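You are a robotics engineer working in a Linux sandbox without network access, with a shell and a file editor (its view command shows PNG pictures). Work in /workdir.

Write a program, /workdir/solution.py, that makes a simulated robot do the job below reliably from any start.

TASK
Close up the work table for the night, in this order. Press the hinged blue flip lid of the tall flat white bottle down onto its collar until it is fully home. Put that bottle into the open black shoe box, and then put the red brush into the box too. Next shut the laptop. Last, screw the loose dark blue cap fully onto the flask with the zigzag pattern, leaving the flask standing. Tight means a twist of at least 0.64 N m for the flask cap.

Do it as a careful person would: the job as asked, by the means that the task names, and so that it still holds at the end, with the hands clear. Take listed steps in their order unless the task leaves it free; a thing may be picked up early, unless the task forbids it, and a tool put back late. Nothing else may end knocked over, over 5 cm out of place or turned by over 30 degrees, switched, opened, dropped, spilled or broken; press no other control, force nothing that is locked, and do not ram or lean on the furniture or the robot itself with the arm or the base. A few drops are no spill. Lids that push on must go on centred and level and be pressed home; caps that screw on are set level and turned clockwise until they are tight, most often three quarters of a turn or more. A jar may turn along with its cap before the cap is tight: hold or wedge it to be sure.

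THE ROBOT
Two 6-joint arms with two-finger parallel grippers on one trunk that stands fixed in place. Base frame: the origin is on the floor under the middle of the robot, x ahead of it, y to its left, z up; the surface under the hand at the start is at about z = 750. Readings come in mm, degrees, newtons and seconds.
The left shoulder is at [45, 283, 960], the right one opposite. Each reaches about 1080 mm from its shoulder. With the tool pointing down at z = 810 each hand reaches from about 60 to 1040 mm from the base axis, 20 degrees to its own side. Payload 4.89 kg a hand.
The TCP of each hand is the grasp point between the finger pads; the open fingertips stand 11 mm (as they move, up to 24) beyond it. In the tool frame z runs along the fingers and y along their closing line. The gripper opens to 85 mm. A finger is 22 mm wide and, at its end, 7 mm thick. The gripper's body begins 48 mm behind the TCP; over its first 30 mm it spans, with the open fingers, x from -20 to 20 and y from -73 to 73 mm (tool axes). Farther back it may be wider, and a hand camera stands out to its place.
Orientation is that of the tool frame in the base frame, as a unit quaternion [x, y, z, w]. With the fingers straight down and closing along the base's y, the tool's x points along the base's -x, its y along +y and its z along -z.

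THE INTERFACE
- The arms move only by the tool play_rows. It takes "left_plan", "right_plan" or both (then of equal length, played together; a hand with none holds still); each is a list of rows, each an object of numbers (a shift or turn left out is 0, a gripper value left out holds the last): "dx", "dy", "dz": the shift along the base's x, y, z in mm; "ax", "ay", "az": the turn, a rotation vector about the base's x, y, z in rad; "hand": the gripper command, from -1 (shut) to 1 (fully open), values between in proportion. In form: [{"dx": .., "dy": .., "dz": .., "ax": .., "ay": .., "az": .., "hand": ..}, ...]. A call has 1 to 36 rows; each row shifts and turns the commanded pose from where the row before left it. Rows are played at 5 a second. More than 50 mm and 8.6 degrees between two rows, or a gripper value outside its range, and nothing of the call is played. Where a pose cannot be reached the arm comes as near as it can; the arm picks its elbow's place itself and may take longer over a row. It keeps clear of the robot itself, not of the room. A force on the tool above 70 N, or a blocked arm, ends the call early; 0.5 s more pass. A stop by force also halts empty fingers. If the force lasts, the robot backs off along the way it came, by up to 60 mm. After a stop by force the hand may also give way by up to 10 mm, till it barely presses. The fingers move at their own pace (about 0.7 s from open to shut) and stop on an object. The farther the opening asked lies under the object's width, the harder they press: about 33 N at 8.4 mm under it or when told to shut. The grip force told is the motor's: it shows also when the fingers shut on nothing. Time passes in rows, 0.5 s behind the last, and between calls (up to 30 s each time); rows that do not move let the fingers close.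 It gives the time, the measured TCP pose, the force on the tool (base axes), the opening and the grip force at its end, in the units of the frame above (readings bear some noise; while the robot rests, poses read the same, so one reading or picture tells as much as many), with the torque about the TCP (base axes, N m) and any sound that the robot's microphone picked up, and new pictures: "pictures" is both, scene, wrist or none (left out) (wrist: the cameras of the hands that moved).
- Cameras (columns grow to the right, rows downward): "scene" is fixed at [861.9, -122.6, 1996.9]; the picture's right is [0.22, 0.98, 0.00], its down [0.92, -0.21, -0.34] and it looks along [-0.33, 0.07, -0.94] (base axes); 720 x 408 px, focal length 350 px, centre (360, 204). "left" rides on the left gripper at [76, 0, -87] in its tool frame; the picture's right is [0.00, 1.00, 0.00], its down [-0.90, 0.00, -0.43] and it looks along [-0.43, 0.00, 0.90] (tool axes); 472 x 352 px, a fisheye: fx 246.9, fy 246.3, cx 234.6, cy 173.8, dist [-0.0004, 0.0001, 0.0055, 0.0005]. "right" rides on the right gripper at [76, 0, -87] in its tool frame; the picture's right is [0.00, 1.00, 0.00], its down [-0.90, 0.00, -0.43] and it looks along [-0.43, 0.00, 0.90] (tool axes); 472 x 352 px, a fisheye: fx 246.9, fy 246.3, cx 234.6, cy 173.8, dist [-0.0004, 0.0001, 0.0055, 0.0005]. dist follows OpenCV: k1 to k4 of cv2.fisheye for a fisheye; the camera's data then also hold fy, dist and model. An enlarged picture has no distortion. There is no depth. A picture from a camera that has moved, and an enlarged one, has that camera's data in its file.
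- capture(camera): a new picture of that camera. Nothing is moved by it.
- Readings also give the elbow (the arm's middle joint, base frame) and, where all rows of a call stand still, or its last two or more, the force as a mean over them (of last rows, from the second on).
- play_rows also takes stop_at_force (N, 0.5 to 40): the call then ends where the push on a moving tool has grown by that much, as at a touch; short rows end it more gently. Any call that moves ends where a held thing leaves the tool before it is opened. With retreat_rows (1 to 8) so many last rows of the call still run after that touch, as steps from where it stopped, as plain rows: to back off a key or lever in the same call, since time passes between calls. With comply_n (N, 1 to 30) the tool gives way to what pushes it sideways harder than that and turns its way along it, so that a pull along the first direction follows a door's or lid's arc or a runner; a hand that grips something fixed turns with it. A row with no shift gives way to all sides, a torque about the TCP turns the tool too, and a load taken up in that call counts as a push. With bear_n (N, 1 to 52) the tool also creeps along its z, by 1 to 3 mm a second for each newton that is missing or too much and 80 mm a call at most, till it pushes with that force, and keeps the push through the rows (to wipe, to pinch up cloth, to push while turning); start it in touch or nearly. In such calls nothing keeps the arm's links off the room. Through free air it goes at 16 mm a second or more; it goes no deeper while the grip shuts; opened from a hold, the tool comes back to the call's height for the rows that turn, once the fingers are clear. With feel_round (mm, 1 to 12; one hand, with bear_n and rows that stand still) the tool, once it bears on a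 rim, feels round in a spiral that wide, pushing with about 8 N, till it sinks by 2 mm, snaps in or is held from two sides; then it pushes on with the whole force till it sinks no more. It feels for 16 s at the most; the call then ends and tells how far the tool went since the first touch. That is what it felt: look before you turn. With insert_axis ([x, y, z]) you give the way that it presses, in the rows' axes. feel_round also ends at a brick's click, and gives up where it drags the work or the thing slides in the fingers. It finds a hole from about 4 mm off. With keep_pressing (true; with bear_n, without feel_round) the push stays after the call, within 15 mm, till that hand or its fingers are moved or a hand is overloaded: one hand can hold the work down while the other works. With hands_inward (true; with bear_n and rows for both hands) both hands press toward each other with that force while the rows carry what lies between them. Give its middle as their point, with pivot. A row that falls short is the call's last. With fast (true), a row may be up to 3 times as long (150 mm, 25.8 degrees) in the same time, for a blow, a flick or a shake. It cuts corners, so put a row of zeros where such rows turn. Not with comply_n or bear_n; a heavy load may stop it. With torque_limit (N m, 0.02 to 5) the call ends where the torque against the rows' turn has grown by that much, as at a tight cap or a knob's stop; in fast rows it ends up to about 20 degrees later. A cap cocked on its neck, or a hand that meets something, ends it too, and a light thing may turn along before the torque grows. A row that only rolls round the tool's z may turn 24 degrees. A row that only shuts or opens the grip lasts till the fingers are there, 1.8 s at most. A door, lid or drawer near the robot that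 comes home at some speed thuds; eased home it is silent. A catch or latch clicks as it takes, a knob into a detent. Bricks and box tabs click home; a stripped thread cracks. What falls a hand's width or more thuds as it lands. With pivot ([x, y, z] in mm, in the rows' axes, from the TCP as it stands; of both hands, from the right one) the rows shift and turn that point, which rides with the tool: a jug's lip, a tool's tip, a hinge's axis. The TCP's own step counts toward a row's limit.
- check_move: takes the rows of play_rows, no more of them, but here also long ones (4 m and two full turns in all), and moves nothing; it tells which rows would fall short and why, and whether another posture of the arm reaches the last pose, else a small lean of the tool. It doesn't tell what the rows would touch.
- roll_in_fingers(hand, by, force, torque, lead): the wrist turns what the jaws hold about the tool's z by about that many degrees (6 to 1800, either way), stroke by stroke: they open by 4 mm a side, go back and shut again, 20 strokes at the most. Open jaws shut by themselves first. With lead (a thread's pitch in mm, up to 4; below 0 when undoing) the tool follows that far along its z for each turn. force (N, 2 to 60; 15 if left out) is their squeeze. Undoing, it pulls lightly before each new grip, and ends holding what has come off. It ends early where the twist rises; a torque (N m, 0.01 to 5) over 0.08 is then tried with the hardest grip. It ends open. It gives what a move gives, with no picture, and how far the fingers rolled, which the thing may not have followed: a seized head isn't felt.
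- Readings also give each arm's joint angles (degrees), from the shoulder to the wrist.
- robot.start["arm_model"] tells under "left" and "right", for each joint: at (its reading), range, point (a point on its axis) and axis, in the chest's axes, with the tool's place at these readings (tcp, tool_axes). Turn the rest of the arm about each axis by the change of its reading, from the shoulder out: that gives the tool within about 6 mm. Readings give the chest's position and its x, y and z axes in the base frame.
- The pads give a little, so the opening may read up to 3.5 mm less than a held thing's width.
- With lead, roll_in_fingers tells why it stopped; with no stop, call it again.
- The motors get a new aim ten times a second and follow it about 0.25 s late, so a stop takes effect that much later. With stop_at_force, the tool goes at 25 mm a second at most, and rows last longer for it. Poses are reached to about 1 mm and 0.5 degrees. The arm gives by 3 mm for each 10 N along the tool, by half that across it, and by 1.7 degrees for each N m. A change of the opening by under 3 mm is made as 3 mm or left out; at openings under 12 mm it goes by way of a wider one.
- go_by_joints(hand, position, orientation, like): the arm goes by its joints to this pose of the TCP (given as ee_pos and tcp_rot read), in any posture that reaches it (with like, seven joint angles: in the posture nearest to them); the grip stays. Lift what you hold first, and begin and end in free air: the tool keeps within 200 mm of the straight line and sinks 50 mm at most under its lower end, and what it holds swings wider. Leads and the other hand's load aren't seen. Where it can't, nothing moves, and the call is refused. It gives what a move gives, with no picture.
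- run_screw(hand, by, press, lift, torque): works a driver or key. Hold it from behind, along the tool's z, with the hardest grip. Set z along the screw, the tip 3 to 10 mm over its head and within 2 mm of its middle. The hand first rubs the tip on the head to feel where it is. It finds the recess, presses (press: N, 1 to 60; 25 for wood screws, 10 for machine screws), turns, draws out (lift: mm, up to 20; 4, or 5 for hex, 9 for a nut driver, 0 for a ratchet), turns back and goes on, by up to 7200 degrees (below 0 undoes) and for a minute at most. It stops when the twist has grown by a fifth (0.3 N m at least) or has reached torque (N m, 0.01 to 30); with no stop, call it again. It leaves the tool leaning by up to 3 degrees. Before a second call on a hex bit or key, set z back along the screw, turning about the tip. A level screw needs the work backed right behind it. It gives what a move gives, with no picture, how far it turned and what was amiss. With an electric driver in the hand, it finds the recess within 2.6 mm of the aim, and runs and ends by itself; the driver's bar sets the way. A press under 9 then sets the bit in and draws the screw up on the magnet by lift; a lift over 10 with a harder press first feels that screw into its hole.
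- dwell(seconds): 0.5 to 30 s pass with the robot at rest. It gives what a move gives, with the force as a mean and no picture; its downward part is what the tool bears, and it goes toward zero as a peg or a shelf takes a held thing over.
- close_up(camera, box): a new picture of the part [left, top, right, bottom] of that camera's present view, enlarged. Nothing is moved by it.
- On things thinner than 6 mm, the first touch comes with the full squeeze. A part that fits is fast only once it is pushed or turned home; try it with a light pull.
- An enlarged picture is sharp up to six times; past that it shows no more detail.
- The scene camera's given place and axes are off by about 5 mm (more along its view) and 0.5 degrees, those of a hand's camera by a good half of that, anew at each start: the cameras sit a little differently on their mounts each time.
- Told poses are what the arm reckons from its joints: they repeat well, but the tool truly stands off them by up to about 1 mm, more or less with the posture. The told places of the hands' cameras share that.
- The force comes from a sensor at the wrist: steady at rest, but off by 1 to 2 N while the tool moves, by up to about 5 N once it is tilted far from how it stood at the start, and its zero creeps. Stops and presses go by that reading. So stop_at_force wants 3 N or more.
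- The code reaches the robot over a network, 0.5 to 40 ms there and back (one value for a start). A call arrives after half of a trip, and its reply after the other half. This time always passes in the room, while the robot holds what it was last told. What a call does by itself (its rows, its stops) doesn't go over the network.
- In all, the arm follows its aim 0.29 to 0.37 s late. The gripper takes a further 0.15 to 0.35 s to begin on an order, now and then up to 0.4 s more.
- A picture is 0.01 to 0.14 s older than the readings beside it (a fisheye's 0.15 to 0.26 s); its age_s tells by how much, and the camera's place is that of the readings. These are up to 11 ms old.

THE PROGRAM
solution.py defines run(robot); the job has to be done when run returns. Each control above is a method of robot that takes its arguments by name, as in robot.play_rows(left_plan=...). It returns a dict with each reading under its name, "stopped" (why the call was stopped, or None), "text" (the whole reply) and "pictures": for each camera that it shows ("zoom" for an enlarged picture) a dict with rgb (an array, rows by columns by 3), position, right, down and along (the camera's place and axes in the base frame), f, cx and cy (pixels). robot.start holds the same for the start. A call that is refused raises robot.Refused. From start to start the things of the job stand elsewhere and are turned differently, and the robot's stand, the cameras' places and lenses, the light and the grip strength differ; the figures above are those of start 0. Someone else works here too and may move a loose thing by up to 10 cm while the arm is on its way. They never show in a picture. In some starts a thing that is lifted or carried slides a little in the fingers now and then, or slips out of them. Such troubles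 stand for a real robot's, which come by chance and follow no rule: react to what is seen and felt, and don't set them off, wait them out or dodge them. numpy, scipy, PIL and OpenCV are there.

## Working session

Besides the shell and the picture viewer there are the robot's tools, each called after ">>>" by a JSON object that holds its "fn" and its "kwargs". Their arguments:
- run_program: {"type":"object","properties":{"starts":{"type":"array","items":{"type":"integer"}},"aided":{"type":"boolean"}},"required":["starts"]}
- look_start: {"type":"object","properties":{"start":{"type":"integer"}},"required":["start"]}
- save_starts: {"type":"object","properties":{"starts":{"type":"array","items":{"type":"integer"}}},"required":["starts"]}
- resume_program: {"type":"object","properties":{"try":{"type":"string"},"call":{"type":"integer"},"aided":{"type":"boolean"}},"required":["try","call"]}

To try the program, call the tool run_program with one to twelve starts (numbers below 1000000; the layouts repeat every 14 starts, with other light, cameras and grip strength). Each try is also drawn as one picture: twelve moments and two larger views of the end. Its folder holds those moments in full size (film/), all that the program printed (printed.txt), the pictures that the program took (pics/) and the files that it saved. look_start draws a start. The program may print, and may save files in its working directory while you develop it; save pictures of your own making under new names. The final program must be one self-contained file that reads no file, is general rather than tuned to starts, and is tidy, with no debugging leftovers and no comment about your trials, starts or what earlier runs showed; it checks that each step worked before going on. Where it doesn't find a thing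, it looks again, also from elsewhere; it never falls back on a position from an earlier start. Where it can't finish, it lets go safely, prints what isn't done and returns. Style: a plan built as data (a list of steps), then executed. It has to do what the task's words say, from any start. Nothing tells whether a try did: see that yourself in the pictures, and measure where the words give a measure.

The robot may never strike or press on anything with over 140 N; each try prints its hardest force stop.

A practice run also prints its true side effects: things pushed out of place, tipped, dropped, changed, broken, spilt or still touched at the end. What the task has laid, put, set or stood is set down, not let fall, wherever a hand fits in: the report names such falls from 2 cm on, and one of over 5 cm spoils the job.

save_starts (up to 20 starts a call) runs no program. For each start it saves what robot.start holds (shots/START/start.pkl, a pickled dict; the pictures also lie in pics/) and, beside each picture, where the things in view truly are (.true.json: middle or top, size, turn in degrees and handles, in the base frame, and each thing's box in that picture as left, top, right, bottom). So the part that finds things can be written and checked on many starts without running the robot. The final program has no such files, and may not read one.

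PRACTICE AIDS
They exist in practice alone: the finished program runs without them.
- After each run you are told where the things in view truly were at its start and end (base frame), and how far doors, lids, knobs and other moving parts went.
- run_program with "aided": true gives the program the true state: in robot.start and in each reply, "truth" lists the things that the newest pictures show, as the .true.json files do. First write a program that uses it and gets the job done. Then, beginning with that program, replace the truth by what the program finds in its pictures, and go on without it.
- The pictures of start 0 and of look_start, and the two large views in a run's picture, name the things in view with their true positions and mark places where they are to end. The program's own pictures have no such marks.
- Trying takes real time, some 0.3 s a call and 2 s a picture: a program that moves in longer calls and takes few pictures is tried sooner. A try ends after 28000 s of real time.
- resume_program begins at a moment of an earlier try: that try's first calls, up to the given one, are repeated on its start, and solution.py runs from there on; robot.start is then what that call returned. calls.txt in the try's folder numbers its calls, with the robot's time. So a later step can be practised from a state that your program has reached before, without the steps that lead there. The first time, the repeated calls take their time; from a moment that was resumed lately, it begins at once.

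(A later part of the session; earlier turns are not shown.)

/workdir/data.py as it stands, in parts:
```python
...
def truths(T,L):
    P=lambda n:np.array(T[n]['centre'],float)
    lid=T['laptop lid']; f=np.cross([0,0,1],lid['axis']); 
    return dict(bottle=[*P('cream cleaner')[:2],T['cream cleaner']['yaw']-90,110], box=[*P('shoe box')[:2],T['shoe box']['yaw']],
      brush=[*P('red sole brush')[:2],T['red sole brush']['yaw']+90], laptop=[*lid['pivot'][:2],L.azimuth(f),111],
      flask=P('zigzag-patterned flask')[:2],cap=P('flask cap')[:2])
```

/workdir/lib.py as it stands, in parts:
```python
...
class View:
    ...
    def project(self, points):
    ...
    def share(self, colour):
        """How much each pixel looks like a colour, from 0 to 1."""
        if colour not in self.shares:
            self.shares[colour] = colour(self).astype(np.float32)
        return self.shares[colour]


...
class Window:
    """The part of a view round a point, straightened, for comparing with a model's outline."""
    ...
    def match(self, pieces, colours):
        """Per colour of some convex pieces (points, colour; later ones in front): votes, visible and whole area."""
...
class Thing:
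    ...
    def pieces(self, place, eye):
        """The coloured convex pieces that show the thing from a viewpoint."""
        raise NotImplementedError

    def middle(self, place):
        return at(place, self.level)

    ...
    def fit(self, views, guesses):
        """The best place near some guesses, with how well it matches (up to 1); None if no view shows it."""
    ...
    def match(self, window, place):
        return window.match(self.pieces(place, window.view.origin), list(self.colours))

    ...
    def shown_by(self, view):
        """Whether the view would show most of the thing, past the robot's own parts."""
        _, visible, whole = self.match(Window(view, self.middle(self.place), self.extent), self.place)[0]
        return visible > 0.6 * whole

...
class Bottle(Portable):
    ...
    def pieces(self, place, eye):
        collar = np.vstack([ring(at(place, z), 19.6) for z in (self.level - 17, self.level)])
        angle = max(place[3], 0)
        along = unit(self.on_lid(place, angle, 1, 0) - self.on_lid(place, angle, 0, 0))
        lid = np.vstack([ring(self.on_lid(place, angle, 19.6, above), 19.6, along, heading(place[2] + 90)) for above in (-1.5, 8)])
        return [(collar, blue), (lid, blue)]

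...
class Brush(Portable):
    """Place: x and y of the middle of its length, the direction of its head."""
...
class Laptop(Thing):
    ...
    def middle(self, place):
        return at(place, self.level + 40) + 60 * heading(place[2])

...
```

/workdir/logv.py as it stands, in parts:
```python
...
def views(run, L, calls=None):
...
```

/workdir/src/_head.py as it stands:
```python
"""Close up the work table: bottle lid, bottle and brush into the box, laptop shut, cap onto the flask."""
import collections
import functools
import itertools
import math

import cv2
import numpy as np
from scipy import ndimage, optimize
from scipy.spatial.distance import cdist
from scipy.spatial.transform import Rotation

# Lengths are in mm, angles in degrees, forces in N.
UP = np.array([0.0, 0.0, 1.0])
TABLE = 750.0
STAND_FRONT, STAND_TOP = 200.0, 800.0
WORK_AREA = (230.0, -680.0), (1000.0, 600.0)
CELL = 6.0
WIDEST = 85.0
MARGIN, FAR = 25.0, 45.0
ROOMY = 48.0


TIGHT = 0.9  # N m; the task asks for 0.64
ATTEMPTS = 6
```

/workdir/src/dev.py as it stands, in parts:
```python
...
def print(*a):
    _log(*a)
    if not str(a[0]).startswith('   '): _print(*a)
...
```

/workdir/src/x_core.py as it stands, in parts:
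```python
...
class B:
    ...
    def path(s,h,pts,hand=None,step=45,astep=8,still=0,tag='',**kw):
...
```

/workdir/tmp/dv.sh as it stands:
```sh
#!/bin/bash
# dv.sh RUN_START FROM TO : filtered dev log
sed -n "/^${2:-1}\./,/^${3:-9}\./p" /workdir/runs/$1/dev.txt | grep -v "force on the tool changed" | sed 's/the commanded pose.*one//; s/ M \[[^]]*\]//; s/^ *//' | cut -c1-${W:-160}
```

```bash
cd /workdir && for s in 2 6 11; do tmp/dv.sh 020_start$s 4 5 | grep -A3 "best" | head -4; done; cat > tmp/t35.py <<'E'
import sys; sys.path.insert(0,'.')
import lib as L, logv, numpy as np, cv2, data
np.set_printoptions(precision=1,suppress=True,linewidth=200)
ims=[]
for run,calls in (('020_start2',range(143,156)),('020_start6',range(150,164)),('020_start11',range(140,156))):
  for v in logv.views(run,L,calls):
    b=L.Brush(); b.place=np.array(data.truths(v.T,L)['brush'])
    p,q=b.fit([v],[b.place])
    w=L.Window(v,b.middle(b.place),b.extent); print(run,v.n,b.match(w,b.place).round().tolist(),b.shown_by(v),p if p is None else p-b.place,round(q,2), (v.origin-b.position).round())
    im=v.raw.copy()
    for pts,c in b.pieces(b.place,v.origin):
        cv2.polylines(im,[cv2.convexHull(v.project(pts).astype(np.int32))],True,(0,255,0),1)
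    last=[im[:,:,::-1],np.dstack([v.share(L.red)*255,v.seen*100,v.share(L.dark)*255]).astype(np.uint8)[:,:,::-1].copy()]
    if q<0.3 and len(ims)<8: ims+=last
if ims: cv2.imwrite('tmp/m.png',cv2.resize(np.vstack([np.hstack(ims[0::2]),np.hstack(ims[1::2])]),None,fx=0.65,fy=0.65,interpolation=cv2.INTER_AREA))
E
python3 tmp/t35.py
```

```text
[best] take the brush: 4 of 42/42 ['left'] [-13]
[still 149] brush False q0.00
[find 149] brush 1v True q0.74 [673.   9. 168.] err [-3.  -0.3  0.4]
the brush is no longer where it was
[best] take the brush: -22 of 36/36 ['left'] [-13]
[still 155] brush False q0.00
[find 155] brush 1v True q0.75 [676. -40. 168.] err [-0.2  1.3 -0.2]
the brush is no longer where it was
[best] put the brush into the box: 51 of 2/4 ['left'] [0]
[still 149] brush False q0.00
[find 149] brush 1v True q0.98 [620. 122. 187.] err [ 2.1 -2.   0.1]
the brush is no longer where it was
020_start2 143 [[2066.0, 2238.0, 2238.0], [100.0, 134.0, 134.0]] True [-3.9 -0.2  0.4] 0.95 [-186.   37.  131.]
020_start2 146 [[2041.0, 2324.0, 2324.0], [58.0, 85.0, 85.0]] True [-3.5 -0.   0.5] 0.92 [-179.   34.   98.]
020_start2 149 [[1687.0, 2391.0, 2391.0], [5.0, 34.0, 34.0]] True None 0.0 [-171.   34.   66.]
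020_start2 154 [[0.0, 0.0, 1968.0], [0.0, 0.0, 453.0]] False None 0.0 [-143.  206.  446.]
020_start6 152 [[2037.0, 2318.0, 2318.0], [32.0, 82.0, 82.0]] True [-0.6  2.2  0.6] 0.91 [-181.   34.   98.]
020_start6 155 [[1694.0, 2338.0, 2340.0], [-10.0, 34.0, 34.0]] True None 0.0 [-174.   34.   66.]
020_start6 160 [[-182.0, 182.0, 1695.0], [154.0, 503.0, 503.0]] False [-13.5 -18.1  23.4] -0.0 [-23. 467. 446.]
020_start6 163 [[552.0, 1809.0, 1809.0], [-177.0, 450.0, 450.0]] True [-4.7  6.3  1.2] -0.31 [-173.  407.  446.]
020_start11 140 [[2048.0, 2342.0, 2342.0], [189.0, 274.0, 274.0]] True [ 1.5 -2.6 -0.7] 0.8 [-116.  -17.  185.]
020_start11 143 [[2220.0, 2580.0, 2580.0], [151.0, 244.0, 244.0]] True [ 2.2 -2.5 -0.4] 0.83 [-118.  -17.  151.]
020_start11 146 [[2642.0, 2971.0, 2971.0], [102.0, 180.0, 180.0]] True [ 1.3 -2.1 -0.2] 0.98 [-117.  -16.  118.]
020_start11 149 [[3200.0, 3559.0, 3559.0], [45.0, 118.0, 132.0]] True None 0.0 [-115.  -17.   88.]
020_start11 154 [[-10.0, 13.0, 1934.0], [0.0, 0.0, 516.0]] False None 0.0 [-88. 137. 446.]
```

```bash
cd /workdir && wc -l src/*.py && cat build.sh
```

```text
   25 src/_head.py
  114 src/a_geometry.py
  248 src/b_robot.py
  199 src/c_view.py
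   47 src/d1.py
  343 src/d_things.py
   67 src/dev.py
   35 src/e1.py
   36 src/e2.py
   23 src/e3.py
   55 src/e4.py
   30 src/e5.py
   15 src/e6.py
   15 src/e7.py
  179 src/e_bench.py
  242 src/f_steps.py
  183 src/g_cap.py
   63 src/h_plan.py
   43 src/x_core.py
 1962 total
#!/bin/bash
# usage: build.sh [dev part]; lib.py always holds the program without the dev part
cd /workdir
cat src/_head.py src/[a-h]_*.py > lib.py
if [ -n "$1" ]; then cat lib.py "$@" > solution.py; fi
```

```bash
cd /workdir && cat src/_head.py src/a_*.py src/b_*.py
```

```text
"""Close up the work table: bottle lid, bottle and brush into the box, laptop shut, cap onto the flask."""
import collections
import functools
import itertools
import math

import cv2
import numpy as np
from scipy import ndimage, optimize
from scipy.spatial.distance import cdist
from scipy.spatial.transform import Rotation

# Lengths are in mm, angles in degrees, forces in N.
UP = np.array([0.0, 0.0, 1.0])
TABLE = 750.0
STAND_FRONT, STAND_TOP = 200.0, 800.0
WORK_AREA = (230.0, -680.0), (1000.0, 600.0)
CELL = 6.0
WIDEST = 85.0
MARGIN, FAR = 25.0, 45.0
ROOMY = 48.0


TIGHT = 0.9  # N m; the task asks for 0.64
ATTEMPTS = 6
# --------------------------------------------------------------------------- geometry

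def unit(v):
    v = np.asarray(v, float)
    return v / max(np.linalg.norm(v), 1e-9)


def wrap(degrees, period=360.0):
    return (degrees + period / 2) % period - period / 2


def heading(degrees):
    return np.array([math.cos(math.radians(degrees)), math.sin(math.radians(degrees)), 0.0])


def azimuth(v):
    return math.degrees(math.atan2(v[1], v[0]))


def at(point, z):
    """The point over or under `point` at the height z."""
    return np.array([point[0], point[1], z], float)


def apart(a, b):
    """Distance between two points as seen from above."""
    return math.hypot(a[0] - b[0], a[1] - b[1])


def cross(a, b):
    return np.array([a[1] * b[2] - a[2] * b[1], a[2] * b[0] - a[0] * b[2], a[0] * b[1] - a[1] * b[0]])


def turn(axis, degrees):
    """Matrix of a turn about an axis."""
    return cv2.Rodrigues(unit(axis) * math.radians(degrees))[0]


def angle_about(axis, a, b):
    """The turn about a unit axis that takes the direction a to b."""
    return math.degrees(math.atan2(axis @ cross(a, b), a @ b - (axis @ a) * (axis @ b)))


def pointing(yaw, lean=0.0):
    """Tool axes with the fingers down and the camera opposite `yaw`; they then swing by `lean` toward `yaw`."""
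    return turn(UP, yaw) @ turn([0, 1, 0], -lean) @ np.diag([-1.0, 1.0, -1.0])


def between(start, end, step=40.0, angle=8.0):
    """Poses on the straight way from one pose to another, without the first."""
    shift = end[0] - start[0]
    spin = Rotation.from_matrix(end[1] @ start[1].T).as_rotvec()
    count = int(max(1, math.ceil(np.linalg.norm(shift) / step), math.ceil(math.degrees(np.linalg.norm(spin)) / angle)))
    return [(start[0] + shift * k / count, cv2.Rodrigues(spin * k / count)[0] @ start[1]) for k in range(1, count + 1)]


class Kinematics:
    """One arm: three parallel pitch joints between a base joint and a two-joint wrist."""

    def __init__(self, model, chest):
        real = [i for i, (low, high) in enumerate(model["range"]) if high > low]
        self.real = real
        self.rest = np.array(model["at"])[real]
        self.limits = np.array(model["range"])[real]
        self.point = np.array(model["point"])[real] + chest
        self.axis = np.array([unit(a) for a in np.array(model["axis"])[real]])
        self.tcp = np.array(model["tcp"]) + chest
        self.tool = Rotation.from_matrix(np.array(model["tool_axes"]).T).as_matrix()
        self.wrist = self.point[4] + self.axis[4] * ((self.point[5] - self.point[4]) @ self.axis[4])
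        self.base = self.point[0]

    def links(self, joints):
        """Shoulder, elbow and the three wrist points at these joint angles."""
        rot, shift, places = np.eye(3), np.zeros(3), []
        for point, axis, change in zip(self.point[:5], self.axis, joints - self.rest):
            places.append(rot @ point + shift)
            rot = rot @ turn(axis, change)
            shift = places[-1] - rot @ point
        return np.array(places[1:] + [rot @ self.wrist + shift])

    def solve(self, position, rot, flipped=False):
        """Joint angles (elbow up) for a pose, or None; `flipped` picks the wrist's other posture."""
        point, axis, pitch_axis = self.point, self.axis, self.axis[1]
        whole = rot @ self.tool.T
        reach = position + whole @ (self.wrist - self.tcp) - self.base
        aside = pitch_axis @ (self.wrist - self.base) / max(math.hypot(*reach[:2]), 1e-6)
        if abs(aside) > 0.9:
            return None
        swing = angle_about(axis[0], pitch_axis, heading(azimuth(reach) + 90 - math.degrees(math.asin(aside))))
        swung = turn(axis[0], swing)
        roll_axis = swung.T @ whole @ axis[5]
        side = np.sign(axis[4] @ cross(pitch_axis, axis[5])) * (-1 if flipped else 1)
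        pitch = angle_about(pitch_axis, axis[4], side * unit(cross(pitch_axis, roll_axis)))
        pitched = turn(pitch_axis, pitch)
        bend = angle_about(axis[4], axis[5], pitched.T @ roll_axis)
        left_over = (swung @ pitched @ turn(axis[4], bend)).T @ whole
        roll = angle_about(axis[5], self.tool[:, 0], left_over @ self.tool[:, 0])
        goal = self.base + swung.T @ reach - pitched @ (self.wrist - point[3]) - point[1]
        upper, fore, goal = (v - pitch_axis * (v @ pitch_axis) for v in (point[2] - point[1], point[3] - point[2], goal))
        cosine = (goal @ goal - upper @ upper - fore @ fore) / (2 * np.linalg.norm(upper) * np.linalg.norm(fore))
        if abs(cosine) > 1:
            return None
        elbow = math.degrees(math.acos(cosine)) - angle_about(pitch_axis, upper, fore)
        shoulder = angle_about(pitch_axis, upper + turn(pitch_axis, elbow) @ fore, goal)
        tilt = (pitch - shoulder - elbow) * np.sign(axis[3] @ pitch_axis)
        middle = self.limits.mean(axis=1)
        return middle + wrap(self.rest + [swing, shoulder, elbow, tilt, bend, roll] - middle)

    def slack(self, joints):
        """Degrees left to the nearest joint end, stretched elbow or straight wrist."""
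        if joints is None:
            return -180.0
        ends = np.minimum(joints - self.limits[:, 0], self.limits[:, 1] - joints)
        return min(ends.min(), ends[2] - 5, joints[2] - 15, abs(joints[4]) - 12)


# --------------------------------------------------------------------------- room for the arms

def fingertip(opening):
    """How far the fingertips stand beyond the TCP."""
    return float(np.interp(opening, [0, 38, 66, 85], [23.4, 22.0, 17.0, 10.5]))


@functools.lru_cache(maxsize=64)
def gripper_balls(opening):
    """The hand as balls (x, y, z, radius) in its tool frame."""
    pad, tip = opening / 2, fingertip(opening)
    half = [(x, pad + 5, tip - z, 7) for x in (-5, 5) for z in (7, 18, 30)]
    half += [(0, pad + 10, tip - 45, 16), (0, pad + 22, tip - 51, 14), (0, pad / 2 + 10, -52, 19),
             (0, pad / 2 + 40, -62, 14), (0, pad / 4 + 50, -84, 14), (0, 22, -80, 24), (-41, 7, -100, 16),
             (-41, 7, -115, 16), (84, 3, -104, 18)]
    middle = [(0, 0, -70, 22), (6, 0, -63, 15), (0, 0, -125, 39), (0, 0, -150, 39), (0, 0, -175, 39), (0, 0, -205, 42), (55, 0, -119, 10)]
    return np.array(half + [(x, -y, z, r) for x, y, z, r in half] + middle, float)


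def arm_balls(links):
    """The arm's links as balls in the base frame."""
    shoulder, elbow, first, second, third = links
    across = unit(second - first)
    pieces = [(shoulder, elbow + 135 * across, 62, 8), (elbow + 135 * across, elbow, 62, 3), (elbow, first, 46, 10),
              (first - 15 * across, second, 46, 4), (second - 15 * unit(third - second), third + 15 * unit(third - second), 46, 4)]
    return np.vstack([np.column_stack([np.linspace(a, b, count), np.full(count, radius)]) for a, b, radius, count in pieces])


def composed(frame, pose):
    """A pose given in a frame, in the base frame."""
    return frame[0] + frame[1] @ pose[0], frame[1] @ pose[1]


def inverse(pose):
    return -pose[1].T @ pose[0], pose[1].T


def raised(pose, height):
    return pose[0] + height * UP, pose[1]


def backed(pose, distance):
    """The pose drawn back along the fingers."""
    return pose[0] - distance * pose[1][:, 2], pose[1]


def placed(balls, pose):
    """Balls given in a frame, in the base frame."""
    return np.column_stack([balls[:, :3] @ pose[1].T + pose[0], balls[:, 3]])


def gap_to_posts(balls, posts):
    """Least gap between balls and upright posts (x, y, top, radius)."""
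    balls = balls[balls[:, 2] - balls[:, 3] < posts[:, 2].max(initial=0) + FAR]
    if len(balls):
        low, high = (balls[:, :3] - balls[:, 3:]).min(axis=0) - FAR, (balls[:, :2] + balls[:, 3:]).max(axis=0) + FAR
        posts = posts[(posts[:, :3] + posts[:, 3:] > low).all(axis=1) & (posts[:, :2] - posts[:, 3:] < high).all(axis=1)]
    if not len(balls) or not len(posts):
        return FAR
    beside = np.maximum(cdist(balls[:, :2], posts[:, :2]) - posts[:, 3], 0)
    above = np.maximum(balls[:, 2, None] - posts[:, 2], 0)
    return min(FAR, float((np.hypot(beside, above) - balls[:, 3, None]).min()))


def gap_between(balls, others):
    return float((cdist(balls[:, :3], others[:, :3]) - balls[:, 3, None] - others[:, 3]).min())


class Failed(Exception):
    """An attempt at a step did not work."""


class Arm:
    """One arm: its readings, what it could do, and its moves."""

    def __init__(self, rig, name):
        self.rig, self.name = rig, name
        self.model = Kinematics(rig.state["arm_model"][name], np.array(rig.state["chest position"]))
        self.outward = math.copysign(1, self.model.base[1])
        self.camera = self.pose[1].T @ (rig.state["pictures"][name]["position"] - self.pose[0])
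        self.camera_shift = np.zeros(3)  # measured error of the camera's told place, in tool axes
        self.parking = at(self.model.base + 370 * heading(48 * self.outward), TABLE + 440), pointing(20 * self.outward)
        self.parked = self.balls(self.parking, WIDEST)
        self.held, self.grasp, self.load = None, None, np.zeros((0, 4))

    def read(self, what):
        return self.rig.state[f"{self.name}_{what}"]

    @property
    def other(self):
        return next(arm for arm in self.rig.arms if arm is not self)

    @property
    def pose(self):
        return np.array(self.read("ee_pos")), Rotation.from_quat(self.read("tcp_rot")).as_matrix()

    @property
    def opening(self):
        return self.read("grip_width")

    def holds(self, thing, grasp=None):
        """Note what is in the fingers; with a grasp it is carried along."""
        self.held, self.grasp, self.load = thing, grasp, np.zeros((0, 4))
        if grasp is not None:
            self.load = placed(np.vstack([thing.balls(), thing.balls() - [0, 0, thing.slide / 2, 0]]), inverse(grasp))

    def bearing(self, point):
        return azimuth(point - self.model.base)

    def balls(self, pose, opening):
        """Arm and hand at a pose that is within reach."""
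        return np.vstack([arm_balls(self.model.links(self.model.solve(*pose))), placed(gripper_balls(opening), pose)])

    def body(self):
        joints = np.array(self.read("joint angles"))[self.model.real]
        hand = np.vstack([gripper_balls(self.opening), self.load])
        return np.vstack([arm_balls(self.model.links(joints)), placed(hand, self.pose)])

    def resting(self):
        """The arm's balls while the other arm works."""
        return self.parked if self.held is None else self.body()

    def reaches(self, poses, slack=4.0):
        """Whether the joints can follow these neighbouring poses with some degrees to spare."""
        last = None
        for pose in poses:
            joints = self.model.solve(*pose)
            if self.model.slack(joints) < slack or (last is not None and np.abs(joints - last).max() > 60):
                return False
            last = joints
        return True

    def room(self, poses, obstacles, opening, load=None, other=None):
        """Least gaps along the poses: to known things, furniture and the other arm's balls; to the clutter."""
        if not self.reaches(poses):
            return np.full(2, -math.inf)
        least = np.full(2, FAR)
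        for pose in poses:
            balls = self.balls(pose, opening)
            bulky = balls[balls[:, 3] > 17]
            floor = np.where(bulky[:, 0] < STAND_FRONT + bulky[:, 3], STAND_TOP, TABLE)
            balls = balls if load is None else np.vstack([balls, placed(load, pose)])
            least = np.minimum(least, [gap_to_posts(balls, posts) for posts in obstacles])
            least[0] = min(least[0], (bulky[:, 2] - bulky[:, 3] - floor).min(), FAR if other is None else gap_between(balls, other))
        return least

    def route(self, start, goal, height, tuck):
        """Poses up to a height, round the arm's base (nearer to it by `tuck`) and down to the goal, turning the way the wrist allows."""
        def polar(pose):
            yaw = azimuth(pose[1][:, 1]) - 90
            lean = math.degrees(math.atan2(pose[1][:, 2] @ heading(yaw), -pose[1][2, 2]))
            roll = self.model.solve(at(pose[0], TABLE + 200), pointing(yaw))
            bearing = self.bearing(pose[0])
            turned = wrap(yaw - bearing) if roll is None else self.outward * roll[5] + wrap(yaw - bearing - self.outward * roll[5])
            return np.array([apart(pose[0], self.model.base), bearing, max(pose[0][2], height), turned, lean])

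        def pose_of(radius, bearing, z, turned, lean):
            return at(self.model.base + radius * heading(bearing), z), pointing(bearing + turned, lean)

        rows = np.linspace(polar(start), polar(goal), 13)
        rows[:, 0] -= tuck * np.sin(np.linspace(0, math.pi, len(rows)))
        corners = [start, *(pose_of(*row) for row in rows), goal]
        return thinned([pose for a, b in zip(corners, corners[1:]) for pose in between(a, b, 10, 2)], start)

    def find_route(self, goal, obstacles):
        """The lowest route that keeps the margin, or as much of it as its two ends do; None if there is none."""
        start, other = self.pose, self.other.body()
        first, last = (self.room([pose], obstacles, self.opening, self.load, other) for pose in (start, goal))
        if last[0] < 0:
            return None
        needed = np.minimum(MARGIN, (np.minimum(first, last) if first[0] > -math.inf else last) - 3)
        for tuck, height in itertools.product((0, 120, 200, -120), np.arange(min(start[0][2], goal[0][2]), TABLE + 560, 25)):
            poses = self.route(start, goal, height, tuck)
            if (self.room(poses, obstacles, self.opening, self.load, other) >= needed).all():
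                return poses
        return None

    def rows(self, poses, step, angle=8.0):
        rows, last = [], self.pose
        for corner in poses:
            for pose in between(last, corner, step, angle):
                spin = Rotation.from_matrix(pose[1] @ last[1].T).as_rotvec()
                rows.append(dict(zip(("dx", "dy", "dz", "ax", "ay", "az"), map(float, [*(pose[0] - last[0]), *spin]))))
                last = pose
        return rows

    def play(self, rows, **options):
        """Play rows in as many calls as they need; True if all were played."""
        for first in range(0, len(rows), 36):
            if self.rig.call("play_rows", **{f"{self.name}_plan": rows[first:first + 36]}, **options)["stopped"]:
                return False
        return True

    def follow(self, poses, step=45.0, **options):
        """Go through the poses on straight lines; True if nothing stopped the hand."""
        return self.play(self.rows(poses, step), **options)

    def shift(self, by, step=45.0, **options):
        position, rot = self.pose
        return self.follow([(position + by, rot)], step, **options)

    def settle(self, pose, tolerance=0.6):
        """Take out what a move or a load has left between the hand and a pose."""
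        for _ in range(3):
            if np.linalg.norm(self.pose[0] - pose[0]) < tolerance:
                return
            self.follow([pose])

    def open(self, width):
        if abs(self.opening - width) > 2:
            self.play([{"hand": 2 * width / WIDEST - 1}])

    def squeeze(self):
        """Shut the jaws; returns their opening."""
        self.play([{"hand": -1.0}])
        return self.opening

    def twist(self):
        """The torque about the upright at rest."""
        self.play([{"dx": 0.0}] * 3)
        return self.read("moment")[2]


def thinned(poses, start):
    """As few of a path's close poses as keep its rows short enough and its corners."""
    kept, last = [], start
    for pose, ahead in zip(poses, poses[1:]):
        came, goes = pose[0] - last[0], ahead[0] - pose[0]
        corner = np.linalg.norm(came) > 3 and np.linalg.norm(goes) > 1 and unit(came) @ unit(goes) < 0.8
        if corner or len(between(last, ahead, 44, 8)) > 1:
            kept.append(pose)
            last = pose
    return kept + poses[-1:]


class Rig:
    """The robot, with its newest readings."""

    def __init__(self, robot):
        self.robot, self.state = robot, dict(robot.start)
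        self.arms = [Arm(self, "left"), Arm(self, "right")]

    def call(self, name, **arguments):
        reply = getattr(self.robot, name)(**arguments)
        self.state.update(reply)
        return reply
```

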